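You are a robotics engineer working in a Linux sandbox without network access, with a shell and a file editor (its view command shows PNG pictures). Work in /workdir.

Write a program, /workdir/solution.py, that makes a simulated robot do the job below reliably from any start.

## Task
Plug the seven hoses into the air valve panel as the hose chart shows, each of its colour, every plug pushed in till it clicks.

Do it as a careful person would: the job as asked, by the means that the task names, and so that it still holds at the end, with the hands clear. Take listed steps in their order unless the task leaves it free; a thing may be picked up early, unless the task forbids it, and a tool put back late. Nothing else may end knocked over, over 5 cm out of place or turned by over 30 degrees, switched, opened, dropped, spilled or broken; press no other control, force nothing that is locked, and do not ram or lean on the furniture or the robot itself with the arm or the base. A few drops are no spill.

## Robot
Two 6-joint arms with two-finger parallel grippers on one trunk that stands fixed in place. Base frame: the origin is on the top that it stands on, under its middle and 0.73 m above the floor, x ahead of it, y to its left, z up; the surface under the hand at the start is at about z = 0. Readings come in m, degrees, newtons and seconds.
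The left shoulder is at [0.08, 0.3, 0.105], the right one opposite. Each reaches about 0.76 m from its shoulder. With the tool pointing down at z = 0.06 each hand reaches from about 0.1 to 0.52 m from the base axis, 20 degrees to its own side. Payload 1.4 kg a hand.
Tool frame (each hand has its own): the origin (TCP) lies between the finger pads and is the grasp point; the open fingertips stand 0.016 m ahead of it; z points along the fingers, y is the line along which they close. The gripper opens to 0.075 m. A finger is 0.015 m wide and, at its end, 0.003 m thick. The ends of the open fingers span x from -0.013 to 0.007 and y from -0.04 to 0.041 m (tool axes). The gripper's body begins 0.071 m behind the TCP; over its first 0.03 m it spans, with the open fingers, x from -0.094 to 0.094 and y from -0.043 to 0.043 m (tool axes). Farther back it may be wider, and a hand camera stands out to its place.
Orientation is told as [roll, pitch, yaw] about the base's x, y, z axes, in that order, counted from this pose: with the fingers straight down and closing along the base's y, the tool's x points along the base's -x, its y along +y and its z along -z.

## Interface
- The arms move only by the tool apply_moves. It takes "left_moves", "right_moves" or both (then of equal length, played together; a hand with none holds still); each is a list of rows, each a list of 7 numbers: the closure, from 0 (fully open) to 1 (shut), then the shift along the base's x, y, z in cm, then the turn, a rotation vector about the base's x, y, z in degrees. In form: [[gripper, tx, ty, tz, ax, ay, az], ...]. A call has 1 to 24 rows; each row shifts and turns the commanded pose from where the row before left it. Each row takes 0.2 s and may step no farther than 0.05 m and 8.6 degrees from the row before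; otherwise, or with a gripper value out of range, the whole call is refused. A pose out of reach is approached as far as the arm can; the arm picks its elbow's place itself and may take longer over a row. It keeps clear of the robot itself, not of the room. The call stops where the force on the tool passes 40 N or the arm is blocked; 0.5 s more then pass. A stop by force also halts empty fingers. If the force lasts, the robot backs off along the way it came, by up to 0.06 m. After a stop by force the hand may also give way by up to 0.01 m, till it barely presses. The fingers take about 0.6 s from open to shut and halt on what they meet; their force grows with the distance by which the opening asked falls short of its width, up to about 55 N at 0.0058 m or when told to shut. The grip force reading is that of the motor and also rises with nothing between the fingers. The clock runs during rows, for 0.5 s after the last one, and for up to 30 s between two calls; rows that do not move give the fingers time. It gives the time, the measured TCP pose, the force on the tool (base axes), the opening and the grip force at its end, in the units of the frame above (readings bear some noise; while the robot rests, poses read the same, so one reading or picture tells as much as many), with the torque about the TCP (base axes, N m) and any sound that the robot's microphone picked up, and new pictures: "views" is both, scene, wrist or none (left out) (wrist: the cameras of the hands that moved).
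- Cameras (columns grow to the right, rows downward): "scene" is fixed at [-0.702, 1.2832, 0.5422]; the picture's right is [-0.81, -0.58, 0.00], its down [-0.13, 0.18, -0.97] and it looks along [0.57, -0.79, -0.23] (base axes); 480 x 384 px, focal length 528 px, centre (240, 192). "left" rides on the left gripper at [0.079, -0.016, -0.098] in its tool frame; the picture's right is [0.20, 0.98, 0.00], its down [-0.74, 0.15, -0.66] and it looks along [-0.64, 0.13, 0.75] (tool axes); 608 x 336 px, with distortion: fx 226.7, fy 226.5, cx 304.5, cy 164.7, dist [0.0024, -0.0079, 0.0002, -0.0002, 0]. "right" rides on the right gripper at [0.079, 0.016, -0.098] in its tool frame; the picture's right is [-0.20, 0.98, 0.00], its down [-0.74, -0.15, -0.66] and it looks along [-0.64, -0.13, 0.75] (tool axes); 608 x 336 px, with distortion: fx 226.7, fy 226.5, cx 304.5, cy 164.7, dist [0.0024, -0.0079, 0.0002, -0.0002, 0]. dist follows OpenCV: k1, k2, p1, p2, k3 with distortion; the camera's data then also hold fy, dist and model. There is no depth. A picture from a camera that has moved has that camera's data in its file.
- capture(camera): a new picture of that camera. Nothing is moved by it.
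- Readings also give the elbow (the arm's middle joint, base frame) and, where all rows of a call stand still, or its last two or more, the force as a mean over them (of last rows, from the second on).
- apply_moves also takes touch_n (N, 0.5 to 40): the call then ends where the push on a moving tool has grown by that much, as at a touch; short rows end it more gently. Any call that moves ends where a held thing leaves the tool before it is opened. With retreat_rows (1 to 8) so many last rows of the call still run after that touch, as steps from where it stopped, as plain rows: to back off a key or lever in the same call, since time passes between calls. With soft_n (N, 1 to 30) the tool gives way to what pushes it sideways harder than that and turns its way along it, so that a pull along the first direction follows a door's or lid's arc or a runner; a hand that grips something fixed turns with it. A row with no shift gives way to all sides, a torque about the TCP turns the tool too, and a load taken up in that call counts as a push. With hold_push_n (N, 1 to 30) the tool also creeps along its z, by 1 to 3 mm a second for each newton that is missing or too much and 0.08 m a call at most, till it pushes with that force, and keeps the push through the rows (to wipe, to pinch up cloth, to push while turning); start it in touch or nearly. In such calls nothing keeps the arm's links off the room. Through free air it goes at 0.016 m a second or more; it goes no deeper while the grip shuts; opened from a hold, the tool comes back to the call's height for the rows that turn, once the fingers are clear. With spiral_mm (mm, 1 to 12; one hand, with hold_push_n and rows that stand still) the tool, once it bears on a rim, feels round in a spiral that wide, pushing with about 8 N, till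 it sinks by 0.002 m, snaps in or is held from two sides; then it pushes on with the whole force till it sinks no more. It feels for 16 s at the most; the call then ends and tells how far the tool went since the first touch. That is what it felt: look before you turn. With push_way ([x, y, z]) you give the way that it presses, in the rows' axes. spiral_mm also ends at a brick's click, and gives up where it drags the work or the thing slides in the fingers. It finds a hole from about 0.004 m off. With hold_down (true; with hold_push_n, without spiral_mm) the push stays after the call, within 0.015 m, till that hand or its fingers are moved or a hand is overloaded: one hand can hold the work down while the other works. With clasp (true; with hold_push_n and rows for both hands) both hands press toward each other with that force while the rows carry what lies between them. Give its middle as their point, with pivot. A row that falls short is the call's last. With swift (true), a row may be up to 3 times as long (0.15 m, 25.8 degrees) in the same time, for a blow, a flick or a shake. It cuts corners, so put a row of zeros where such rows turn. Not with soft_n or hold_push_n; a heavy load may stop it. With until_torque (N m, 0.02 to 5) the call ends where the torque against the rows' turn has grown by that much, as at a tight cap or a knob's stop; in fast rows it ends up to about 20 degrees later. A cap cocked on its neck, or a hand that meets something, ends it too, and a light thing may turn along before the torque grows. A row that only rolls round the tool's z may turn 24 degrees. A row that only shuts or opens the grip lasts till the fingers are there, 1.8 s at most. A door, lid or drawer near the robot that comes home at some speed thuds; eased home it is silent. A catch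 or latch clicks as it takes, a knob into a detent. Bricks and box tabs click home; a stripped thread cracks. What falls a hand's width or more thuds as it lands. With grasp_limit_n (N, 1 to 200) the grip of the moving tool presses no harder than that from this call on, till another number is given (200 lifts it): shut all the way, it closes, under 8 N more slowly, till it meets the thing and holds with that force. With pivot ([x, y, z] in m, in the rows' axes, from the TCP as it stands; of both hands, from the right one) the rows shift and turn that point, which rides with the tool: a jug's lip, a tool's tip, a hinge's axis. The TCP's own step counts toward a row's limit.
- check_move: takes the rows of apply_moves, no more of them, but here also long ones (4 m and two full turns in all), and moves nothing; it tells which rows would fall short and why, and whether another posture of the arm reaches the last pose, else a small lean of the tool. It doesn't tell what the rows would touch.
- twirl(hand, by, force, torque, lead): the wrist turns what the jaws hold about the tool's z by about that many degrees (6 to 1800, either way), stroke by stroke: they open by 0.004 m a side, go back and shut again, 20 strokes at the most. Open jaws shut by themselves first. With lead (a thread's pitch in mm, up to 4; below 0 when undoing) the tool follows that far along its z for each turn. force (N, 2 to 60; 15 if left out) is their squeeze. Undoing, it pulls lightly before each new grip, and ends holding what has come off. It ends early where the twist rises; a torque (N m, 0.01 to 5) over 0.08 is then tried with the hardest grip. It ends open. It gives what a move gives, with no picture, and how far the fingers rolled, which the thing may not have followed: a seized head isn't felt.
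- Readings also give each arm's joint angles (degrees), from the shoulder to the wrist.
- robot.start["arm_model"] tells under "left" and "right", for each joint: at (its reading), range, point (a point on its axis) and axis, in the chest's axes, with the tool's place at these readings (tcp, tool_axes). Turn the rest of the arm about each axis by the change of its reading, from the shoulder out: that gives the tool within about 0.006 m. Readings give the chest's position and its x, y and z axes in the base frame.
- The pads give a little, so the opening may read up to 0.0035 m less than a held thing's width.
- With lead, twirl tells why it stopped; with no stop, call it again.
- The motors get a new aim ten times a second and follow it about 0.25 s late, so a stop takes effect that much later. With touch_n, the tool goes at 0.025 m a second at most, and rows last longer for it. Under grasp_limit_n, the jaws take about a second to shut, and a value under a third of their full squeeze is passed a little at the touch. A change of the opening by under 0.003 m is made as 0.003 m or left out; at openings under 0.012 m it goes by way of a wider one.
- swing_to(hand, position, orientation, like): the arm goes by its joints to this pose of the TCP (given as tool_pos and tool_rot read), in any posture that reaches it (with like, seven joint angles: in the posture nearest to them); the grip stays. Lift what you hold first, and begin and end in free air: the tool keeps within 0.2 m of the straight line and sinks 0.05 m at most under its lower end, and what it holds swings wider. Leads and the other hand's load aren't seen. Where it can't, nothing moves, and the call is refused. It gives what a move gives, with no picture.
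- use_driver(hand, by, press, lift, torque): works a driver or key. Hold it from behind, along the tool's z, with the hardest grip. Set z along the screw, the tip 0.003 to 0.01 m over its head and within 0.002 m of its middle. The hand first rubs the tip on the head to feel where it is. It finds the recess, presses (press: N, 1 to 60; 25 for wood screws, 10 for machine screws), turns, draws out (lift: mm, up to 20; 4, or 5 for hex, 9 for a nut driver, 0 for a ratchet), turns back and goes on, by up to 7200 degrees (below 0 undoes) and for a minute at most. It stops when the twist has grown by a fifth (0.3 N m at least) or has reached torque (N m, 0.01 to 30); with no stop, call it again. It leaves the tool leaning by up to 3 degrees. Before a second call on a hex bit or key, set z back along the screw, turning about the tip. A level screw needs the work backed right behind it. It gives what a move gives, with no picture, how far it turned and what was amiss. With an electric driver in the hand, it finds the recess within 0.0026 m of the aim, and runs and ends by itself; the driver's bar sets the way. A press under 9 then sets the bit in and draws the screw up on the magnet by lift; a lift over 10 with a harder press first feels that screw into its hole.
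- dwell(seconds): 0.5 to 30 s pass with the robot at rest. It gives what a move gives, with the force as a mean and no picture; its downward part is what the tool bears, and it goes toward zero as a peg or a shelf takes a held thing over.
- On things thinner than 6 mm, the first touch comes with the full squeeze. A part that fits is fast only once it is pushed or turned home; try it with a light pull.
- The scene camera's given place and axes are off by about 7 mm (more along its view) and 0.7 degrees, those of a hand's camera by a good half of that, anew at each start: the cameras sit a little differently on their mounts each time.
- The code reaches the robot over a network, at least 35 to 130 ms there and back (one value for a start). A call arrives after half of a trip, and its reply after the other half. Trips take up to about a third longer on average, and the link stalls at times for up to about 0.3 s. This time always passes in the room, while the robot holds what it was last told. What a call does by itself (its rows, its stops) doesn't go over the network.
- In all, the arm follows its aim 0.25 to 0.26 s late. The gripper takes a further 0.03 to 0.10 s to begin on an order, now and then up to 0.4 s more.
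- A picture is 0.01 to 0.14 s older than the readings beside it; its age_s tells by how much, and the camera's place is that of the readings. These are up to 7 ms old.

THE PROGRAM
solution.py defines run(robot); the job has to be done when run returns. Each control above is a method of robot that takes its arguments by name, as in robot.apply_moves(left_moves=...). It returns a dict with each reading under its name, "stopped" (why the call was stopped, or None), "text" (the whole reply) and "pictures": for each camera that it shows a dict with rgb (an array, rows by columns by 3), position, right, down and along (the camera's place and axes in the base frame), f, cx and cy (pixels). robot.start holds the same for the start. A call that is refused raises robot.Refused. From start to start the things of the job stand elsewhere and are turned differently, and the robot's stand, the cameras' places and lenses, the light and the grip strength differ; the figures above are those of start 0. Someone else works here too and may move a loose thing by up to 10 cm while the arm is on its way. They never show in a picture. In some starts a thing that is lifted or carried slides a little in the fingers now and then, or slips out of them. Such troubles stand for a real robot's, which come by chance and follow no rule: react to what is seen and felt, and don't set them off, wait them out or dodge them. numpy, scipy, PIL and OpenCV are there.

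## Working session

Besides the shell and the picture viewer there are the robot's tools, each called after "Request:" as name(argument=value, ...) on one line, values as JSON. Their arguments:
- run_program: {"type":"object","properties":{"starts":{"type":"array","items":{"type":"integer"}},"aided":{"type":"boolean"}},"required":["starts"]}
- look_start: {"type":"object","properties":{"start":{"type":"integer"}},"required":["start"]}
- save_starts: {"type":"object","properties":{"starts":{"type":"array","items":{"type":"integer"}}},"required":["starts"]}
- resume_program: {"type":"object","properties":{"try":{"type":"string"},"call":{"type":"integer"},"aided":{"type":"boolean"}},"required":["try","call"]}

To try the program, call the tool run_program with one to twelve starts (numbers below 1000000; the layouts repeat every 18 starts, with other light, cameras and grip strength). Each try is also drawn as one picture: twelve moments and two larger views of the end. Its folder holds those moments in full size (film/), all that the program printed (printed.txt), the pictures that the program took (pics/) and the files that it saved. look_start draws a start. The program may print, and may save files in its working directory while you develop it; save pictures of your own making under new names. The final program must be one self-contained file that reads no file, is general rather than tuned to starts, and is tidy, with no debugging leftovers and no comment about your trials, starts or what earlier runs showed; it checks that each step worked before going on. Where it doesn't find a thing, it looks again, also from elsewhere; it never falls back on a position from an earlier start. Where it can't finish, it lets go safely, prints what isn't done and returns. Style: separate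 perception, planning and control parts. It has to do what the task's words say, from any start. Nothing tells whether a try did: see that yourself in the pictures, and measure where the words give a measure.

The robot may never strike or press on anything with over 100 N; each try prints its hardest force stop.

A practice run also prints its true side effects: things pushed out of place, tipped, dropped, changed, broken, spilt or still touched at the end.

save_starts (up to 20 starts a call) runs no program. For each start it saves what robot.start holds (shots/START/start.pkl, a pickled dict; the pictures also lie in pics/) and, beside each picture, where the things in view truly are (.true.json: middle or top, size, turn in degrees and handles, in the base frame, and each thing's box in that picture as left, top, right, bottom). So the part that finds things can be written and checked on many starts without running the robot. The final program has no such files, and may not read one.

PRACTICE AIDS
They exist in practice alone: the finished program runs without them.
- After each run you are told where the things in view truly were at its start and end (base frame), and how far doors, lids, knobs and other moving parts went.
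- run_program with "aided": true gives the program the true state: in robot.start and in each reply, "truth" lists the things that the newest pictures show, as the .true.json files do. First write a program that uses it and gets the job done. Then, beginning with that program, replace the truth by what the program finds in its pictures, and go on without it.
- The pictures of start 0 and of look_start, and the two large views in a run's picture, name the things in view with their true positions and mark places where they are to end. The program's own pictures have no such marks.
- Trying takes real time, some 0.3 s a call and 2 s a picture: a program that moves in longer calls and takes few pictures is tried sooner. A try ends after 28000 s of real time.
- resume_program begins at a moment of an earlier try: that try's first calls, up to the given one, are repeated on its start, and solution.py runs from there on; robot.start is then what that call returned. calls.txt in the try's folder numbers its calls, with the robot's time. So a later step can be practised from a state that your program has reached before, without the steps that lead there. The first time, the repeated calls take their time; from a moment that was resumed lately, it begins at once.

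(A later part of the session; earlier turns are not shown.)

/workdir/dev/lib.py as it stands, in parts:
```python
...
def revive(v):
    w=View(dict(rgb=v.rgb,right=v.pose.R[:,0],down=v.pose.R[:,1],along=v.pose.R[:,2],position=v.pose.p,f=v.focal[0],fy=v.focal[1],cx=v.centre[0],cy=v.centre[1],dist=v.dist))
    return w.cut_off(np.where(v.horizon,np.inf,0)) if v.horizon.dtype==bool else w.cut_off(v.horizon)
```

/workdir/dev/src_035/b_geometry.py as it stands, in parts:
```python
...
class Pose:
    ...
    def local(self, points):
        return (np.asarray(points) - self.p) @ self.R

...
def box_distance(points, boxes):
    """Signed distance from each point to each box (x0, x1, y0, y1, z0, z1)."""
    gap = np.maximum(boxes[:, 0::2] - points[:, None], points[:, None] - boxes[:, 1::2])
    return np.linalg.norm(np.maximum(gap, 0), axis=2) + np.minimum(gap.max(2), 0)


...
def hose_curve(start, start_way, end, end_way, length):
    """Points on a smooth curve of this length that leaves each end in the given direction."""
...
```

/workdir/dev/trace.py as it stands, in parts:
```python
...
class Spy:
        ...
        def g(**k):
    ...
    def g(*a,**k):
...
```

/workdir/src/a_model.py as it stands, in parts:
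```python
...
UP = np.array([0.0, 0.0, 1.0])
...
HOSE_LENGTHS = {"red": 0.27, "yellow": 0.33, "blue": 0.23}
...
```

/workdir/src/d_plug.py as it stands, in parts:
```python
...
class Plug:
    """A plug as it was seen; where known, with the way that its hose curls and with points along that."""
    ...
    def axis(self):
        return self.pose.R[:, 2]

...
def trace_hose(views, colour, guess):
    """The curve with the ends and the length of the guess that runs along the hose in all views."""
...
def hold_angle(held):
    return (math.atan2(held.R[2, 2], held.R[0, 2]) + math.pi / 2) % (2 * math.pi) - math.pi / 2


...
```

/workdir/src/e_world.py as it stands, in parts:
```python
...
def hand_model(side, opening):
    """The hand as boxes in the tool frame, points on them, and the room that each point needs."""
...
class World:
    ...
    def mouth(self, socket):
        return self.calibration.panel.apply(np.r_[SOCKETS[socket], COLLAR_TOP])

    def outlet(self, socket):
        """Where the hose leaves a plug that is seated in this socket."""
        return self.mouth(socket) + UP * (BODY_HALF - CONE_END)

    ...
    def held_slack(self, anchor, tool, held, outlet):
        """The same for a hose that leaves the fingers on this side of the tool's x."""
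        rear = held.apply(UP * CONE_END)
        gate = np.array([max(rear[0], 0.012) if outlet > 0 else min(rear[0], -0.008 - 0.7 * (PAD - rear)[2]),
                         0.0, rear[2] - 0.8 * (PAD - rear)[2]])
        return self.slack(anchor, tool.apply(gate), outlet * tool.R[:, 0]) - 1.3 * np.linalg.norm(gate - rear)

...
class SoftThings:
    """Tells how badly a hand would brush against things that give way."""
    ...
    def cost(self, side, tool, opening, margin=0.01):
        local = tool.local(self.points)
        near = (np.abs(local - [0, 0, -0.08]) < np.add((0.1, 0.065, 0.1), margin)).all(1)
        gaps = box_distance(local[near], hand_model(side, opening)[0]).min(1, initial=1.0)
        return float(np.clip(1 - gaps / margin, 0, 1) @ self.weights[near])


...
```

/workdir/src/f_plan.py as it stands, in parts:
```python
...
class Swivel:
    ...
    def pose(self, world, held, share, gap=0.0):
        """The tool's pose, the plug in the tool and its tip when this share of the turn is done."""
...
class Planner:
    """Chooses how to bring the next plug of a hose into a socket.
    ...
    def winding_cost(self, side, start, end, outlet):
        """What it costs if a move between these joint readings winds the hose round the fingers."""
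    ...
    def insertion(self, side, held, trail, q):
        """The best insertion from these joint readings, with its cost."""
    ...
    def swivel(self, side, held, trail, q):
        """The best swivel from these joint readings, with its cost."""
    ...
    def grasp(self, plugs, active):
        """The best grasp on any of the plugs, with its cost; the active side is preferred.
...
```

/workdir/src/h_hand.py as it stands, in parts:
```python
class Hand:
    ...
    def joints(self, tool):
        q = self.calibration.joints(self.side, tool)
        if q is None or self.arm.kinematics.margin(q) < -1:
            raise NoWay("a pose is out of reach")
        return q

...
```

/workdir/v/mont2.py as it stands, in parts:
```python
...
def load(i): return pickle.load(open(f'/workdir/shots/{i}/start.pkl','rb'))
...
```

```bash
cd /workdir; cat src/d_plug.py
```

```text
# ======================================================================================
# Perception: plugs and hoses
# ======================================================================================

def plug_pose(centre, axis):
    """A plug's frame: z from the hose towards the stem, x as far up as it can be."""
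    z = unit(np.asarray(axis, float))
    y = unit(np.cross(z, UP if abs(z[2]) < 0.95 else [1.0, 0.0, 0.0]))
    return Pose(np.asarray(centre, float), np.column_stack([np.cross(y, z), y, z]))


def plug_outline(view, pose):
    """Points (in the plug's frame) on the outline of its coloured part, with tangents and normals."""
    corners = np.vstack([OCTAGON * radius + UP * z for radius, z in BODY_RINGS])
    pixels = view.project(pose.apply(corners))
    hull = cv2.convexHull(pixels.astype(np.float32), returnPoints=False)[:, 0]
    points, tangents = [], []
    for a, b in zip(hull, np.roll(hull, -1)):
        count = int(np.linalg.norm(corners[b] - corners[a]) / 0.0018 + 0.5)
        points += [corners[a] + (corners[b] - corners[a]) * (k + 0.5) / count for k in range(count)]
        tangents += [unit(corners[b] - corners[a])] * count
    points, tangents = np.reshape(points, (-1, 3)), np.reshape(tangents, (-1, 3))
    eye = pose.local(view.pose.p)
    aside = unit(np.cross(UP, eye))
    front = points[:, 2] > 0
    clear = np.abs(points @ aside) > np.where(front, (STEM_RADIUS + 0.0006) * (eye[2] > -0.2 * np.linalg.norm(eye)),
                                              CONE_RADII[0] + 0.0006)
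    points, tangents = points[clear], tangents[clear]
    outward = points.copy()
    if abs(unit(eye)[2]) < 0.6:
        for sign in (-1, 1):
            root, end = sign * aside * CONE_RADII[0] - UP * BODY_HALF, sign * aside * CONE_RADII[1] + UP * CONE_END
            cone = root + np.outer((0.5, 0.65, 0.8), end - root)
            points, tangents = np.vstack([points, cone]), np.vstack([tangents, [unit(end - root)] * 3])
            outward = np.vstack([outward, [sign * aside] * 3])
    return points, tangents, outward


def colour_midpoints(view, pixels, normals):
    """How far along each normal the colour is half way between those on both sides of an edge."""
    steps = np.arange(-2, 2.01, 0.5)
    line = (pixels[:, None] + steps[:, None] * normals[:, None]).astype(np.float32)
    profile = cv2.remap(view.rgb, line[..., 0], line[..., 1], cv2.INTER_LINEAR,
                        borderMode=cv2.BORDER_REPLICATE).astype(float)
    across = profile[:, -1] - profile[:, 0]
    share = ((profile - profile[:, :1]) * across[:, None]).sum(2) / ((across ** 2).sum(1)[:, None] + 1)
    return np.clip(2.25 - 0.5 * np.clip(share, 0, 1).sum(1), -1, 1)


def body_marks(view, colour, pose):
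    """The outline of the coloured part, its inward directions, and the image that rises that way."""
    points, tangents, outward = plug_outline(view, pose)
    return points, tangents, -outward, view.colours[COLOURS.index(colour)], 0.1


def rim_marks(view, colour, pose):
    """The same for the rim where the light face towards the camera meets the shaded rear."""
    near = math.copysign(RIM_RADIUS, pose.local(view.pose.p)[1])
    points = grid(np.linspace(-0.0016, 0.0016, 5), [near], [-BODY_HALF])
    return points, np.tile([1.0, 0.0, 0.0], (5, 1)), np.tile(UP, (5, 1)), np.log(view.grey + 5), 0.05


def stem_marks(view, colour, pose):
    """The same for the end of the bare stem, against whatever lies behind it."""
    near = math.copysign(1.0, pose.local(view.pose.p)[1])
    outward = np.array([heading(near * a) for a in np.radians((0, 20, 45, 70, 90, 110, 135, 160, 180))])
    points = STEM_RADIUS * outward + UP * (STEM_END - STEM_BEVEL)
    x, y = np.clip(np.rint(view.project(pose.apply(points[4] * (0, 0.5, 1)))), 0, view.size - 1).astype(int)
    unlike = np.linalg.norm(view.rgb.astype(np.float32) - view.rgb[y, x], axis=2) / (view.grey[y, x] + 40)
    return points, np.cross(UP, outward), outward, cv2.GaussianBlur(unlike, (0, 0), 0.5), 0.15


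def fit_plug(views, colour, guess, spread, reaches=(4, 3, 2, 2), kinds=(body_marks,)):
    """Fits the plug's edges to one or more views.

    spread is the guess's standard error in the plug's own frame: a shift, then a turn. A seventh
    unknown lets the outline swell, as it does in a blurred picture. Returns the pose and the share
    of its edges that were met.
    """
    prior, x = np.diag(1 / np.r_[spread, 0.3] ** 2), np.zeros(7)
    for reach in reaches:
        pose, marks, count = guess @ Pose(x[:3], turn(x[3:6])), [], 0
        for view, kind in itertools.product(views, kinds):
            points, tangents, rising, image, least = kind(view, colour, pose)
            keep = view.shows(pose.apply(points))
            if keep.any():
                pixels, normals = edge_normals(view, pose.apply(points[keep]), tangents[keep] @ pose.R.T,
                                               rising[keep] @ pose.R.T)
                offsets, rise = find_edges(image, pixels, normals, reach)
                if kind is not rim_marks:
                    offsets += colour_midpoints(view, pixels + offsets[:, None] * normals, normals)
                found = rise > least
                marks.append((view, points[keep][found], (pixels + offsets[:, None] * normals)[found], normals[found],
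                              kind is body_marks))
                count += keep.sum()
        if sum(len(mark[1]) for mark in marks) < 8:
            return guess, 0.0

        def residual(t):
            moved = guess @ Pose(t[:3], turn(t[3:6]))
            return np.concatenate([((view.project(moved.apply(points)) - targets) * normals).sum(1) + swells * t[6]
                                   for view, points, targets, normals, swells in marks])

        x, _, errors = robust_step(residual, x, prior, 0.5 * reach + 0.2, 0.5)
    return guess @ Pose(x[:3], turn(x[3:6])), float((np.abs(errors) < 0.7).sum() / max(count, 20))


@dataclass(eq=False)
class Plug:
    """A plug as it was seen; where known, with the way that its hose curls and with points along that."""
    colour: str
    pose: Pose
    score: float = 1.0
    curl: np.ndarray = None
    hose: np.ndarray = None

    @property
    def axis(self):
        return self.pose.R[:, 2]

    @property
    def rear(self):
        return self.pose.apply(UP * CONE_END)

    @property
    def lies_flat(self):
        return self.pose.p[2] < 0.011 and abs(self.axis[2]) < 0.25

    @property
    def is_steep(self):
        return abs(self.axis[2]) > 0.4


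def fullness(view, colour, points, radius):
    """The mean colour in a square of this half-size around each point."""
    table = cv2.integral(view.colours[COLOURS.index(colour)])
    pixels, half = view.project(points) + 0.5, radius * view.focal[0] / np.maximum(view.depth(points), 0.02)
    return sum(sx * sy * map_coordinates(table, [pixels[:, 1] + sy * half, pixels[:, 0] + sx * half],
                                         order=1, mode="nearest")
               for sx in (-1, 1) for sy in (-1, 1)) / (2 * half) ** 2


# Places along and beside a plug's axis, with the weight of the colour there.
PLUG_PATTERN = np.array([(z, s, 1.0) for z in (-10, -5, 0, 5, 10) for s in (-4.5, 0, 4.5)]
                        + [(z, 0, 1.5) for z in (-15, -19, -23, -27)]
                        + [(z, s, -1.0) for z in (-10, -5, 0, 5, 10) for s in (-9.5, 9.5)]
                        + [(z, s, -1.0) for z in (-20, -25) for s in (-7.5, 7.5)]
                        + [(z, s, -1.2) for z in (15.5, 19) for s in (-4, 0, 4)]) * [MM, MM, 1]


def plug_scores(views, colour, centres, axes):
    """How well a plug at each centre (rows) and along each axis (columns) suits the views; at most 1."""
    along, beside, weight = PLUG_PATTERN.T
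    signed = np.array([np.maximum(weight, 0), np.maximum(-weight, 0)]).T
    coloured, seen = 0.0, 0.0
    for view in views:
        ray = unit(centres - view.pose.p)[:, None]
        aside = np.cross(axes, ray)
        slant = np.abs((axes * ray).sum(2)) / np.maximum(np.linalg.norm(aside, axis=2), 0.3)
        reach = along + (along > BODY_HALF) * BODY_FLAT * slant[..., None]
        points = (centres[:, None, None] + reach[..., None] * axes[:, None]
                  + beside[:, None] * unit(aside)[:, :, None])
        shown = view.shows(points)
        coloured = coloured + (view.sample(view.colours[COLOURS.index(colour)], points) * shown) @ signed
        seen = seen + shown @ signed
    share = coloured / np.maximum(seen, 0.75 * min(len(views), 2) * signed.sum(0))
    return share[..., 0] - coloured[..., 1] / np.maximum(seen[..., 1], 1)


def pick_plugs(views, colour, centres, axes, spread):
    """The plugs among these centres and axes, best first."""
    if not len(centres):
        return []
    plugs = []
    scores = np.vstack([plug_scores(views, colour, centres[k:k + 200], axes) for k in range(0, len(centres), 200)])
    while scores.max() > 0.6:
        row, column = np.unravel_index(scores.argmax(), scores.shape)
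        pose, share = fit_plug(views, colour, plug_pose(centres[row], axes[column]), spread)
        if share > 0.45:
            plugs.append(Plug(colour, pose, (share + scores.max()) / 2))
        gap = centres - centres[row]
        gap -= np.clip(gap @ axes[column], -0.015, 0.015)[:, None] * axes[column]
        scores[np.linalg.norm(gap, axis=1) < (0.009 if share > 0.45 else 0.004)] = 0
    return plugs


def shows_well(view, points):
    """Which points the view shows near and steeply enough to find a plug there."""
    rays = points - view.pose.p
    return view.shows(points) & (np.linalg.norm(rays, axis=-1) < np.minimum(0.42, -2.4 * rays[..., 2]))


def plug_coloured(view, colour, points):
    """Which points lie, in this view, on something of this colour that is as thick as a plug."""
    thick = view.sample(view.colours[COLOURS.index(colour)], points) > 0.5
    thick[thick] = fullness(view, colour, points[thick], 0.004) > 0.75
    return thick


def find_lying_plugs(view, colour, allowed):
    """Plugs that lie on the table, from one view; allowed(points) tells where they can be."""
    view, offsets = view.of(colour), np.arange(-0.38, 0.38, 0.002)
    centres = grid(view.pose.p[0] + offsets, view.pose.p[1] + offsets, [BODY_FLAT])
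    centres = centres[shows_well(view, centres)]
    centres = centres[plug_coloured(view, colour, centres)]
    axes = np.array([heading(a) for a in np.radians(np.arange(0, 360, 12))])
    return pick_plugs([view], colour, centres[allowed(centres)], axes, (0.0005, 0.003, 0.003, 0.15, 0.02, 0.4))


def find_plugs(views, colour, allowed, middle, radius):
    """Plugs in any posture around a point, from several views."""
    views, offsets = [view.of(colour) for view in views], np.arange(-radius, radius, 0.003)
    centres = grid(middle[0] + offsets, middle[1] + offsets, np.arange(0.006, 0.1, 0.003))
    for_it, against = np.zeros((2, len(centres)), int)
    for view in views:
        shown, thick = view.shows(centres), plug_coloured(view, colour, centres)
        for_it, against = for_it + (shown & thick), against + (shown & ~thick)
        keep = against <= len(views) // 4
        centres, for_it, against = centres[keep], for_it[keep], against[keep]
    centres = centres[for_it >= 2 + against]
    centres = centres[allowed(centres)]
    count = np.arange(130) + 0.5
    rise, around = 1.6 * count / len(count) - 1, 2.39996 * count
    axes = np.c_[np.sqrt(1 - rise ** 2) * np.cos(around), np.sqrt(1 - rise ** 2) * np.sin(around), rise]
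    return pick_plugs(views, colour, centres[::len(centres) // 1200 + 1], axes, (0.003,) * 3 + (0.25, 0.25, 0.4))


def plug_hints(views, colour, allowed, middle, radius):
    """Places on the table that have the colour and thickness of a plug in at least half of the views of them."""
    offsets = np.arange(-radius, radius, 0.004)
    places = grid(middle[0] + offsets, middle[1] + offsets, [0.01])
    shown = np.array([view.of(colour).shows(places) for view in views])
    thick = (shown & [plug_coloured(view, colour, places) for view in views]).sum(0)
    places = places[(thick > 0) & (2 * thick >= shown.sum(0))]
    return places[allowed(places)]


def refind_plug(view, plug):
    """The plug near where it was and at about the same height, from one view; or None."""
    view, offsets = view.of(plug.colour), np.arange(-0.026, 0.027, 0.002)
    normal = UP if plug.lies_flat else (view.pose.p - plug.pose.p) * (1, 1, 11)
    centres = plug_pose(plug.pose.p, normal).apply(grid(offsets, offsets, [0.0]))
    centres = centres[view.shows(centres)]
    centres = centres[plug_coloured(view, plug.colour, centres)]
    level = np.sqrt(1 - (UP @ plug_pose(plug.pose.p, plug.axis).R) ** 2 + 1e-9)
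    spread = np.r_[(0.0005 if plug.lies_flat else 0.001) + 0.003 * level, 0.15, 0.02 if plug.lies_flat else 0.1, 0.4]
    tips = grid(*[(-0.25, 0.0, 0.25)] * 2, [0.0]) * (not plug.lies_flat)
    turned = np.vstack([tips + turn(UP * yaw) @ plug.axis for yaw in (-0.4, -0.2, 0.0, 0.2, 0.4)])
    for axes, least in [(plug.axis[None], 0.8)] * (not plug.lies_flat) + [(np.unique(unit(turned), axis=0), 0.0)]:
        found = [other for other in pick_plugs([view], plug.colour, centres, axes, spread) if other.score > least]
        if found:
            return min(found, key=lambda other: np.linalg.norm(other.pose.p - plug.pose.p))
    return None


def joined(view, colour, a, b):
    """Whether one unbroken patch of this colour reaches from one point to the other."""
    ends = np.array([a, b])
    mask = cv2.dilate((view.colours[COLOURS.index(colour)] > 0.3).astype(np.uint8), np.ones((3, 3), np.uint8))
    pixels = np.rint(view.project(ends)).astype(int)
    if (pixels < 0).any() or (pixels >= view.size).any():
        return False
    first, second = cv2.connectedComponents(mask)[1][pixels[:, 1], pixels[:, 0]]
    return bool(first == second > 0)


def trace_hose(views, colour, guess):
    """The curve with the ends and the length of the guess that runs along the hose in all views."""
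    t = np.linspace(0, 1, len(guess))[:, None]
    bumps = t ** np.array([2, 3, 4]) * (1 - t) ** np.array([4, 3, 2]) * (45, 64, 45)
    views, random = [view.of(colour) for view in views], np.random.default_rng(0)
    maps = [cv2.distanceTransform((view.colours[COLOURS.index(colour)] < 0.45).astype(np.uint8), cv2.DIST_L2, 3)
            for view in views]

    def length(curves):
        return np.linalg.norm(np.diff(curves, axis=-2), axis=-1).sum(-1)

    offsets = random.normal(0, 0.02, (3000, 3, 3))
    for _ in range(20):
        curves = guess + bumps @ offsets
        ways = unit(np.diff(curves, axis=1))
        costs = (((length(curves) - length(guess)) / 0.015) ** 2 + 0.25 * (np.diff(ways, axis=1) ** 2).sum((1, 2))
                 + 100 * np.maximum(0, -curves[..., 2]).mean(1))
        for view, gaps in zip(views, maps):
            gaps = view.sample(gaps, curves) * view.depth(curves) / view.focal[0]
            costs += 6 * np.where(view.shows(curves), gaps / (gaps + 0.006), 0.2).mean(1)
        best = offsets[np.argsort(costs)[:40]]
        mates = best[random.integers(len(best), size=(3, 500))]
        offsets = np.vstack([best, mates[0] + 0.5 * (mates[1] - mates[2]) + random.normal(0, 0.001, mates[0].shape)])
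    return guess + bumps @ offsets[0]


def spin_frame(axis, closing):
    """A plug's axes with z along its axis and x as near to the fingers' closing line as can be."""
    z = unit(axis)
    x = unit(closing - z * (closing @ z))
    return np.column_stack([x, skew(z) @ x, z])


def holding(angle, along):
    """A plug in the tool frame, held at a place on its axis and turned from the tool's x towards its z."""
    axis = np.array([math.cos(angle), 0.0, math.sin(angle)])
    return Pose(PAD - along * axis, spin_frame(axis, np.array([0.0, 1.0, 0.0])))


def hold_angle(held):
    return (math.atan2(held.R[2, 2], held.R[0, 2]) + math.pi / 2) % (2 * math.pi) - math.pi / 2


def hold_place(held):
    return held.local(PAD)[2]


def swivelled(held, angle):
    """The held plug after it has turned between the pads to this angle."""
    pivot, R = held.apply(UP * hold_place(held)), turn([0, hold_angle(held) - angle, 0])
    return Pose(pivot + R @ (held.p - pivot), R @ held.R)


def tool_for(centre, axis, closing, held):
    return Pose(centre, spin_frame(axis, closing)) @ held.inverse()


def covered(view, pose, *parts):
    """The rows and columns of the pixels that these parts of a plug cover, as far as they are not hidden."""
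    mask = np.zeros(view.grey.shape, np.uint8)
    for rings in parts:
        pixels = view.project(pose.apply(np.vstack([OCTAGON * radius + UP * z for radius, z in rings])))
        cv2.fillConvexPoly(mask, cv2.convexHull(np.rint(16 * pixels).astype(np.int32)), 1, shift=4)
    x, y, width, height = cv2.boundingRect(mask)
    rows, columns = np.nonzero(mask[y:y + height, x:x + width] & (view.horizon[y:y + height, x:x + width] > 0))
    return rows + y, columns + x


def coverage(view, colour, pose):
    """How many pixels within the outline of the plug's body have its colour, and how many have not."""
    coloured = view.colours[COLOURS.index(colour)][covered(view, pose, BODY_RINGS)]
    return coloured.sum(), (1 - coloured).sum()


def plug_share(view, colour, pose):
    """The share of a plug's outline at this pose that has its colour, or None if the view cannot tell."""
    view = view.of(colour)
    if not view.shows(pose.apply(np.outer((-0.008, 0.0, 0.008), UP))).all():
        return None
    hits, misses = coverage(view, colour, pose)
    return float(hits / (hits + misses)) if hits + misses > 80 else None


def hose_on_collar(view, mouth, plug):
    """The level direction in which to push a hose off this socket's collar, or None if there is none on it.

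    plug is the pose of the plug that is held over the socket. A hose that looks too wide is higher up.
    """
    offsets = grid(*[np.arange(-12, 13) * MM] * 2, [0.0])
    places, tint = mouth + offsets + UP * HOSE_RADIUS, view.colours.max(0)
    tint[covered(view, plug, [(BODY_FLAT + 0.002, z) for z in (BODY_HALF + 0.001, CONE_END)])] = 0
    offsets = offsets[view.shows(places) & (view.sample(tint, places) > 0.6)]
    if (np.linalg.norm(offsets, axis=1) < 0.0065).sum() < 5:
        return None
    spreads, axes = np.linalg.eigh(np.cov(offsets[:, :2].T))
    across = np.r_[axes[:, 0], 0.0]
    return across * math.copysign(1.0, across @ offsets.mean(0)) if spreads[0] < HOSE_RADIUS ** 2 else None


def slid_to(view, held, miss):
    """The held plug, moved along the camera's line of sight until miss(plug) is zero."""
    step = MM * unit(held.apply(UP * BODY_HALF) - view.pose.p)
    return held.shifted(step * miss(held) / (miss(held) - miss(held.shifted(step))))


def off_pads(held):
    """How far the plug's axis passes from the middle of the pads."""
    return held.local(PAD)[1]


def tilt_evidence(view, colour, held):
    """How well the rear rim, the cone's end and the stem's tip are seen where this pose puts them."""
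    near = math.copysign(1.0, held.local(view.pose.p)[1])

    def rises(radius, places):
        points = held.apply(grid((-0.0013, 0.0, 0.0013), [near * radius], places))
        light = [np.log(view.sample(view.grey, points + way * 0.0008 * held.R[:, 2]) + 5) for way in (-1, 1)]
        return np.tanh((light[1] - light[0]).reshape(3, -1).mean(0) / 0.2)

    face = np.abs(rises(BODY_FLAT, np.arange(-0.009, 0.004, 0.001))).max()
    return (rises(RIM_RADIUS, [-BODY_HALF])[0] - 0.8 * face + 0.3 * abs(rises(CONE_RADII[1], [CONE_END])[0])
            + 0.4 * abs(rises(STEM_RADIUS, [STEM_END - STEM_BEVEL])[0]))


def best_hold(view, colour, expected, angles):
    """The hold at one of these angles whose outline suits the view best: its score, itself and its coloured share.

    Dark pixels, as in the shade of the fingers, count little against it.
    """
    tint, best = np.minimum(1, view.colours[COLOURS.index(colour)] / 0.6), (-np.inf, None, 0.0)
    unlike = (1 - tint) * (0.25 + 0.75 * np.clip((view.grey - 40) / 60, 0.25, 1))
    for angle, aside, along in grid(angles, (-3, 0, 3), np.arange(-8, 9, 2)):
        guess = swivelled(expected, angle) @ Pose(np.array([0.0, aside, along]) * MM, np.eye(3))
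        body = covered(view, guess, BODY_RINGS, CONE_RINGS)
        hits, misses = tint[body].sum(), unlike[body].sum()
        stem = tint[covered(view, guess, BODY_RINGS, CONE_RINGS, STEM_RINGS)].sum() - hits
        score = hits - 2 * misses - 1.5 * stem - 8 * (along / 3) ** 2 - 50 * (aside / 3) ** 2
        best = max(best, (score, guess, hits / (hits + misses + 20)), key=lambda option: option[0])
    return best


def points_back(view, colour, expected):
    """Whether the held plug's stem points away from the camera's side of the hand instead of along the fingers."""
    back, ahead = (best_hold(view.of(colour), colour, expected, np.radians(np.arange(*span, 7)))[0]
                   for span in ((150, 200), (46, 112)))
    return back > ahead + 45


def is_upright(held, leeway=0.0):
    return UPRIGHT[0] - leeway < hold_angle(held) < UPRIGHT[1] + leeway


def fit_held_plug(view, colour, expected, miss):
    """The plug between the fingers, from a view posed in the tool frame, and whether it was seen clearly.

    One view does not tell how far away the plug is; miss(plug) is zero where that is right. The angle
    can only be measured on a plug that is near upright. Returns None for the plug if it is not there.
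    """
    view, best = view.of(colour), (-np.inf, None, 0.0)
    if not is_upright(expected, 0.15):
        _, held, share = best_hold(view, colour, expected, [hold_angle(expected)])
        return held if share > 0.6 else None, False
    for angle, along in grid(np.arange(-0.6, 0.61, 0.1), np.arange(-8, 9) * MM):
        guess = swivelled(expected, hold_angle(expected) + angle) @ Pose(UP * along, np.eye(3))
        hits, misses = coverage(view, colour, guess)
        score = hits - 1.5 * misses - 25 * (abs(angle) > 0.05) - 100 * abs(angle) - 8 * (along / 0.003) ** 2
        if score > best[0]:
            best = (score, guess, hits / (hits + misses + 20))
    _, held, share = best
    if share < 0.6:
        return None, False
    if not is_upright(held):
        return held, False
    held, _ = fit_plug([view], colour, held, (0.0005, 0.002, 0.002, 0.01, 0.01, 0.03), (4, 3, 2))
    edge = held.apply([0.0, math.copysign(BODY_FLAT, held.local(view.pose.p)[1]), BODY_RINGS[1][1]])
    tilts = [Pose(edge + R @ (held.p - edge), R @ held.R) for R in map(turn, grid([0], np.arange(-0.5, 0.5, 0.015), [0]))]
    tilts = [slid_to(view, tilt, miss) for tilt in tilts]
    scores = [tilt_evidence(view, colour, tilt) - ((hold_angle(tilt) - hold_angle(expected)) / 0.6) ** 2
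              for tilt in tilts]
    held = tilts[np.argmax(scores)]
    for _ in range(2):
        held, share = fit_plug([view], colour, held, (0.0006, 0.0005, 0.001, 0.03, 0.015, 0.1), (2,),
                               (body_marks, rim_marks, stem_marks))
        held = slid_to(view, held, miss)
    return held, bool(max(scores) > 0.5 and share > 0.62)
```

```bash
cd /workdir; cat > dev/t30.py <<'E'
# caches traced hoses: dev/traced.pkl = {name:(world, anchor, plug)}
__name__='<run_path>'; exec(open('/workdir/dev/lib.py').read())
import os
out={}
for f in sorted(glob.glob('/workdir/dev/scans/*.pkl')):
    job,anchor,plug,V=pickle.load(open(f,'rb')); w=job.world; w.curls={}
    V=[revive(v) for v in V]
    plug=Plug(plug.colour,plug.pose)
    plug.hose=trace_hose(V,plug.colour,hose_curve(w.outlet(anchor),UP,plug.rear,-plug.axis,HOSE_LENGTHS[plug.colour]))
    out[os.path.basename(f)[:-4]]=(w,anchor,plug)
pickle.dump(out,open('/workdir/dev/traced.pkl','wb'))
E
time python3 dev/t30.py
cat > dev/t31.py <<'E'
# planner on traced scans: t31.py COLOUR [every] [offset]
__name__='<run_path>'; exec(open('/workdir/dev/lib.py').read())
D=math.degrees
TR=pickle.load(open('/workdir/dev/traced.pkl','rb'))
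def plan(name):
    w,anchor,plug=TR[name]; hose=w.seated[anchor]; cal=w.calibration; t=time.time()
    for p in w.plugs: p.curl=p.hose=None
    P=Planner(w,hose); cost,g=P.grasp([plug],None)
    head='%-14s a%2d span %3.0f z %2.0f tilt %2.0f apex %3.0f'%(name,anchor,1000*np.linalg.norm((plug.pose.p-w.mouth(anchor))[:2]),plug.pose.p[2]*1000,D(math.acos(-plug.axis[2])),plug.hose[:,2].max()*1000)
    if g is None: print(head,'NONE'); return
    touch=SoftThings([(plug.hose,1.0)]).cost(g.side,g.tool,g.opening)
    gap=box_distance(g.tool.local(plug.hose[:-2]),hand_model(g.side,g.opening)[0]).min()
    q=cal.joints(g.side,g.tool); c2,sw=P.swivel(g.side,g.held,g.trail,q); c3,ins=P.insertion(g.side,g.held,g.trail,q); held=g.held; ws=''; ol=g.trail.outlet
    if c2<c3:
        tool,held,tip=sw.pose(w,g.held,1.0); q0=q; q=cal.joints(g.side,tool); c3,ins=P.insertion(g.side,held,g.trail,q)
        ws='| %s %.0f>%.0f'%('wall' if sw.spot.at_wall else 'table',D(sw.slope),D(sw.angle))
        ws+=' sl %.0f %.0f'%(1000*w.held_slack(anchor,*sw.pose(w,g.held,0)[:2],ol),1000*w.held_slack(anchor,tool,held,ol))
        ws+=' WIND' if P.winding_cost(g.side,q0,cal.joints(g.side,sw.pose(w,g.held,0)[0]),ol) else ''
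    print(head,'| %4.1f'%cost,g.side[0],'phi %3.0f lean %2.0f'%(D(hold_angle(g.held)),D(math.acos(-g.tool.R[2,2]))),'o%.0f ol%+d touch %.1f gap %2.0f'%(g.opening*1000,ol,touch,gap*1000),ws,
          'NOINS' if ins is None else '| ins %d %.1f sl %.0f %s'%(ins.socket,c3,1000*w.held_slack(anchor,ins.tool(w,held),held,ol),'WIND' if P.winding_cost(g.side,q,cal.joints(g.side,ins.tool(w,held)),ol) else ''),'%.0fs'%(time.time()-t),flush=True)
if sys.argv[0].endswith('t31.py'):
    names=[n for n in TR if n.startswith(sys.argv[1])]
    for n in names[int(sys.argv[3]) if sys.argv[3:] else 0::int(sys.argv[2]) if sys.argv[2:] else 1]: plan(n)
E
(python3 dev/t31.py blue 4 0 > /tmp/a.txt &  python3 dev/t31.py blue 4 2 > /tmp/b.txt; wait); cat /tmp/a.txt /tmp/b.txt
```

```text
blue_19_421    a 2 span  52 z 26 tilt  4 apex 160 |  4.3 l phi 100 lean 12 o44 ol+1 touch 0.1 gap  9 | table 90>80 sl 125 126 | ins 9 1.9 sl 98  3s
blue_21_1284   a 2 span  76 z 16 tilt 70 apex 126 |  8.1 r phi 170 lean 49 o30 ol+1 touch 0.0 gap 24 | wall 14>90 sl 81 107 | ins 9 1.3 sl 96  1s
blue_21_2272   a 2 span 143 z  7 tilt 88 apex  94 |  6.5 r phi 180 lean  2 o30 ol+1 touch 0.0 gap 13 | wall 25>90 sl 94 107 WIND | ins 9 1.9 sl 96  1s
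blue_21_910    a 2 span  51 z 18 tilt 53 apex  97 |  4.5 r phi 170 lean 38 o44 ol+1 touch 0.0 gap 40 | wall 25>90 sl 94 106 | ins 9 1.4 sl 95  3s
blue_22_1593   a 1 span  68 z  7 tilt 89 apex 104 | 11.1 r phi 180 lean 10 o30 ol+1 touch 1.7 gap  6 | wall 25>60 sl 84 83 WIND | ins 4 2.0 sl 101  1s
blue_22_2301   a 4 span 141 z  8 tilt 80 apex  91 |  3.5 l phi  10 lean  0 o30 ol-1 touch 0.0 gap 13 | wall 25>90 sl 102 106 | ins 1 0.5 sl 111  1s
blue_23_1110   a 2 span  63 z 12 tilt 94 apex  89 |  7.0 r phi  30 lean 35 o30 ol-1 touch 0.0 gap 16 | table 78>70 sl 132 124 | ins 9 2.2 sl 108  2s
blue_23_683    a 2 span  49 z  7 tilt 91 apex 104 |  5.8 l phi 160 lean 23 o30 ol+1 touch 0.1 gap  9 | wall 25>90 sl 86 107 | ins 9 2.3 sl 129  1s
blue_23_982    a 2 span  47 z  7 tilt 93 apex 115 |  9.0 l phi 160 lean 37 o21 ol+1 touch 0.0 gap 19 | table 65>70 sl 143 123 | ins 9 2.0 sl 98  2s
blue_29_1256   a 2 span  68 z 26 tilt  4 apex 149 |  4.0 r phi 100 lean 10 o44 ol+1 touch 0.2 gap  9 | table 90>80 sl 125 126 | ins 9 1.6 sl 98  3s
blue_29_1716   a 4 span  51 z 25 tilt 26 apex 152 |  3.5 l phi  90 lean 26 o44 ol-1 touch 0.7 gap  5  | ins 1 0.7 sl 108  2s
blue_29_2058   a 2 span  72 z  8 tilt 82 apex 107 |  8.2 r phi 170 lean  2 o30 ol+1 touch 0.0 gap 12 | wall 25>80 sl 62 67 | ins 9 2.6 sl 134  1s
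blue_31_1058   a 4 span  57 z  7 tilt 88 apex 114 |  5.6 l phi 170 lean 21 o21 ol+1 touch 0.0 gap 21 | wall 25>80 sl 57 63 | ins 1 1.6 sl 49  1s
blue_31_770    a 4 span  77 z 23 tilt 33 apex 145 |  5.5 l phi 120 lean 30 o44 ol+1 touch 0.1 gap  9 | table 90>70 sl 89 88 | ins 1 3.3 sl 44  2s
blue_33_836    a 1 span  74 z 34 tilt  9 apex 163 |  3.3 l phi 110 lean 17 o44 ol+1 touch 0.0 gap 11 | table 90>80 sl 123 122 | ins 4 2.5 sl 38  2s
blue_38_1176   a 3 span  64 z 22 tilt 41 apex 136 |  4.1 l phi 160 lean 33 o44 ol+1 touch 0.0 gap 20 | wall 25>70 sl 87 90 | ins 6 0.6 sl 102  2s
blue_46_882    a 4 span  55 z 17 tilt 60 apex 126 |  3.7 r phi  10 lean 22 o30 ol-1 touch 0.0 gap 13 | wall 25>80 sl 90 97 | ins 1 0.0 sl 105  2s
blue_52_875    a 6 span  72 z 95 tilt 115 apex 148 |  6.0 l phi 170 lean 40 o44 ol+1 touch 0.8 gap  6 | wall 25>80 sl 61 61 | ins 3 1.6 sl 105  1s
blue_19_617    a 6 span  45 z 24 tilt 32 apex 147 |  5.7 r phi 150 lean 44 o44 ol+1 touch 0.0 gap 13 | wall 40>80 sl 63 61 | ins 3 1.3 sl 109 WIND 2s
blue_21_1604   a 4 span  51 z 11 tilt 72 apex 131 |  5.6 l phi 170 lean 21 o30 ol+1 touch 0.0 gap 24 | wall 25>80 sl 57 63 | ins 1 1.3 sl 110 WIND 1s
blue_21_2628   a 2 span  85 z  7 tilt 90 apex 101 | 12.0 r phi  20 lean 22 o30 ol-1 touch 2.6 gap  5 | table 65>80 sl 138 124 | ins 9 1.8 sl 146  1s
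blue_22_1332   a 1 span 114 z 11 tilt 71 apex 108 |  6.9 r phi 160 lean 19 o30 ol+1 touch 0.0 gap 12 | wall 14>60 sl 75 90 | ins 4 2.0 sl 101  1s
blue_22_1831   a 2 span  80 z 12 tilt 69 apex 104 |  5.5 r phi 160 lean  1 o30 ol+1 touch 0.0 gap 21 | wall 25>90 sl 86 107 | ins 9 1.3 sl 96  1s
blue_22_749    a 2 span  47 z  7 tilt 93 apex 107 |  6.9 r phi 170 lean 42 o21 ol+1 touch 0.0 gap 11 | wall 14>90 sl 81 107 | ins 9 1.3 sl 96  1s
blue_23_487    a 2 span  53 z 24 tilt 33 apex 138 |  5.1 l phi  30 lean 34 o44 ol-1 touch 0.0 gap 15 | table 78>90 sl 130 121 | ins 9 1.9 sl 143 WIND 3s
blue_23_862    a 4 span  68 z 26 tilt 34 apex 151 |  3.8 l phi 160 lean 42 o44 ol+1 touch 0.0 gap 12 | wall 25>80 sl 55 61 | ins 1 2.1 sl 40  2s
blue_27_782    a 2 span  68 z 34 tilt 17 apex 165 |  4.2 r phi 110 lean 22 o44 ol+1 touch 0.0 gap 10 | table 90>90 sl 124 126 | ins 9 1.4 sl 95  3s
blue_29_1503   a 2 span  79 z  8 tilt 80 apex 121 |  4.0 r phi 160 lean 10 o30 ol+1 touch 0.0 gap 11 | wall 25>90 sl 86 107 | ins 9 1.5 sl 96  2s
blue_29_1872   a 2 span  63 z  7 tilt 90 apex 103 | 17.6 l phi  30 lean 31 o30 ol-1 touch 1.8 gap  6 | table 78>70 sl 100 91 | ins 9 2.2 sl 91  1s
blue_29_2432   a 2 span  51 z  8 tilt 95 apex 101 | 10.5 r phi 150 lean 35 o30 ol+1 touch 2.5 gap -2 | table 78>80 sl 100 91 | ins 9 1.8 sl 101  1s
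blue_31_1263   a 3 span  81 z 10 tilt 89 apex 109 |  3.4 r phi 160 lean 21 o30 ol+1 touch 0.0 gap 29 | table 65>70 sl 108 89 | ins 6 2.2 sl 41  1s
blue_33_1128   a 6 span  72 z 26 tilt  3 apex 155 |  3.7 l phi  40 lean 49 o30 ol-1 touch 0.0 gap 10 | table 78>80 sl 100 93 | ins 3 0.1 sl 105  3s
blue_36_716    a 1 span  46 z 35 tilt  7 apex 166 |  2.6 r phi 100 lean 12 o44 ol+1 touch 0.3 gap  7 | table 90>80 sl 90 90 | ins 4 0.2 sl 109  2s
blue_38_982    a 1 span  59 z 21 tilt 45 apex 121 |  3.8 l phi 160 lean 35 o44 ol+1 touch 0.0 gap 32 | wall 25>80 sl 66 69 | ins 4 0.2 sl 111  3s
blue_52_696    a 2 span  85 z 16 tilt 63 apex 135 |  6.7 l phi 170 lean 20 o30 ol+1 touch 0.7 gap  6 | wall 25>80 sl 94 100 | ins 9 1.8 sl 132  2s
real	0m28.919s
user	0m27.507s
sys	0m1.441s
```

```bash
cd /workdir; cat dev/st5.py; ls runs | tail -30 | tr '\n' ' '; python3 dev/st5.py $(cd runs; ls -d 034_* 035_* 033_* 2>/dev/null) | tail -60
```

```text
exec(open('/workdir/dev/lib.py').read())
import re
def vec(s): return np.array(s.split(),float)
rows=[]
for run in sys.argv[1:]:
    txt=open(f'/workdir/runs/{run}/dev.txt').read(); B=re.split(r'(?m)^(?=\[\d+\] plug_in ====)',txt)[1:]
    panel=None
    for blk in B:
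        tk=re.search(r'take (l|r)\w+ (\w+) \[([^]]*)\] ax\[([^]]*)\].*phi (\S+).*tool \[[^]]*\] h (\S+) lean (\S+) o (\d+)',blk)
        if not tk or 'scan ->' not in blk: continue
        n0=int(re.match(r'\[(\d+)',blk)[1])
        if panel is None: panel=loadck(f'{run}/ck_{n0}.pkl').calibration.panel
        f=vec(tk[3])*MM; ax=unit(vec(tk[4])); edge=box_distance(panel.local([f]),np.r_[PLATE,-1,1][None])[0,0]
        t=re.search(r'TROUBLE (\w+) (.*)',blk); res='ok'
        if t:
            pre=blk[:t.start()]; st=re.findall(r'(?m)^\[\d+\]  (take [lr]|take ->|stand_up|insert \d)',pre)[-1].split()[0]
            res=st[:2]+':'+next((b for a,b in (('close on','close'),('sit well','sit'),('keeps','keeps'),('longer','gone'),('held up','held'),('did not turn','noturn'),('has moved','moved'),('get down','down'),('slipped','slip'),('upright','noplan'),('reach','reach'),('go into','noins')) if a in t[2]),t[2])
        cl=heading(math.radians(float(tk[6]))+math.pi/2)
        rows.append(dict(run=run[-2:],n=n0,c=tk[2][0],z=f[2]*1000,tilt=math.degrees(math.asin(-ax[2])),edge=edge*1000,phi=int(tk[5]),lean=int(tk[7]),o=int(tk[8]),res=res))
pickle.dump(rows,open('/tmp/rows.pkl','wb'))
import collections
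def cls(r):
    post='hang' if r['tilt']>50 else 'slant' if r['tilt']>22 else 'flat'
    where='onplate' if r['edge']<-3 else 'edge' if r['edge']<17 else 'near' if r['edge']<40 else 'free'
    return post,where
T=collections.defaultdict(list)
for r in rows: T[cls(r)].append(r)
for k in sorted(T):
    R=T[k]; print(k,len(R),'ok',sum(r['res']=='ok' for r in R))
    for lo,hi in ((0,15),(15,30),(30,90)):
        S=[r for r in R if lo<=r['lean']<hi]
        if S: print('     lean',lo,dict(collections.Counter(r['res'] for r in S).most_common()))
027_start1 027_start2 027_start4 028_start1 028_start4 029_start1 029_start4 030_start0 030_start16 030_start2 030_start5 031_start0 031_start16 031_start2 031_start5 032_start10 033_start36 033_start38 033_start46 033_start52 034_start19 034_start23 035_start19 035_start21 035_start22 035_start23 035_start27 035_start29 035_start31 035_start33 ('flat', 'edge') 56 ok 10
     lean 0 {'ok': 3, 'ta:keeps': 1, 'st:slip': 1}
     lean 15 {'st:sit': 5, 'ok': 5, 'ta:close': 5, 'ta:noplan': 2, 'in:held': 1, 'st:noturn': 1, 'ta:gone': 1, 'in:reach': 1, 'in:noins': 1, 'ta:held': 1}
     lean 30 {'ta:close': 6, 'ta:keeps': 4, 'st:sit': 4, 'ta:moved': 3, 'ta:down': 3, 'ok': 2, 'st:noturn': 1, 'st:held': 1, 'ta:held': 1, 'in:noplan': 1, 'in:noins': 1, 'ta:noplan': 1}
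('flat', 'free') 73 ok 34
     lean 0 {'ok': 28, 'st:sit': 4, 'in:noins': 3, 'ta:close': 2, 'ta:held': 1, 'st:noturn': 1, 'ta:gone': 1, 'ta:noplan': 1, 'ta:keeps': 1}
     lean 15 {'ok': 5, 'ta:close': 4, 'ta:keeps': 3, 'st:held': 2, 'st:slip': 2, 'in:noplan': 1, 'st:noturn': 1}
     lean 30 {'ta:close': 6, 'ta:keeps': 4, 'st:held': 2, 'ok': 1}
('flat', 'near') 37 ok 10
     lean 0 {'in:reach': 2, 'st:held': 1, 'in:held': 1, 'st:noturn': 1, 'st:slip': 1}
     lean 15 {'ok': 10, 'st:sit': 6, 'st:held': 5, 'ta:close': 2, 'ta:gone': 2, 'in:reach': 1}
     lean 30 {'ta:close': 2, 'st:held': 1, 'st:sit': 1, 'ta:gone': 1}
('flat', 'onplate') 2 ok 1
     lean 15 {'ta:close': 1, 'ok': 1}
('hang', 'edge') 14 ok 1
     lean 0 {'ta:gone': 1, 'ta:close': 1, 'in:sit': 1, 'in:held': 1, 'ta:moved': 1, 'ta:keeps': 1, 'in:noins': 1}
     lean 15 {'ta:close': 2, 'in:held': 1, 'st:sit': 1, 'st:noplan': 1, 'ok': 1, 'ta:down': 1}
('hang', 'near') 4 ok 3
     lean 0 {'ok': 1, 'in:noins': 1}
     lean 15 {'ok': 2}
('hang', 'onplate') 2 ok 1
     lean 0 {'ta:close': 1, 'ok': 1}
('slant', 'edge') 21 ok 6
     lean 0 {'ok': 2}
     lean 15 {'ok': 2, 'ta:close': 2, 'st:noturn': 1, 'st:noplan': 1, 'st:held': 1, 'in:noins': 1, 'in:held': 1, 'ta:keeps': 1}
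     lean 30 {'ta:keeps': 2, 'ta:close': 2, 'ok': 2, 'st:sit': 1, 'in:noins': 1, 'in:held': 1}
('slant', 'free') 4 ok 0
     lean 0 {'st:noturn': 1, 'st:noplan': 1, 'ta:close': 1}
     lean 30 {'in:slip': 1}
('slant', 'near') 3 ok 1
     lean 0 {'in:sit': 1, 'ok': 1}
     lean 15 {'ta:close': 1}
('slant', 'onplate') 12 ok 1
     lean 0 {'ta:moved': 3, 'ta:gone': 1, 'st:slip': 1, 'st:noturn': 1}
     lean 15 {'ta:keeps': 2, 'ok': 1, 'ta:down': 1, 'ta:noplan': 1}
     lean 30 {'ta:close': 1}
```

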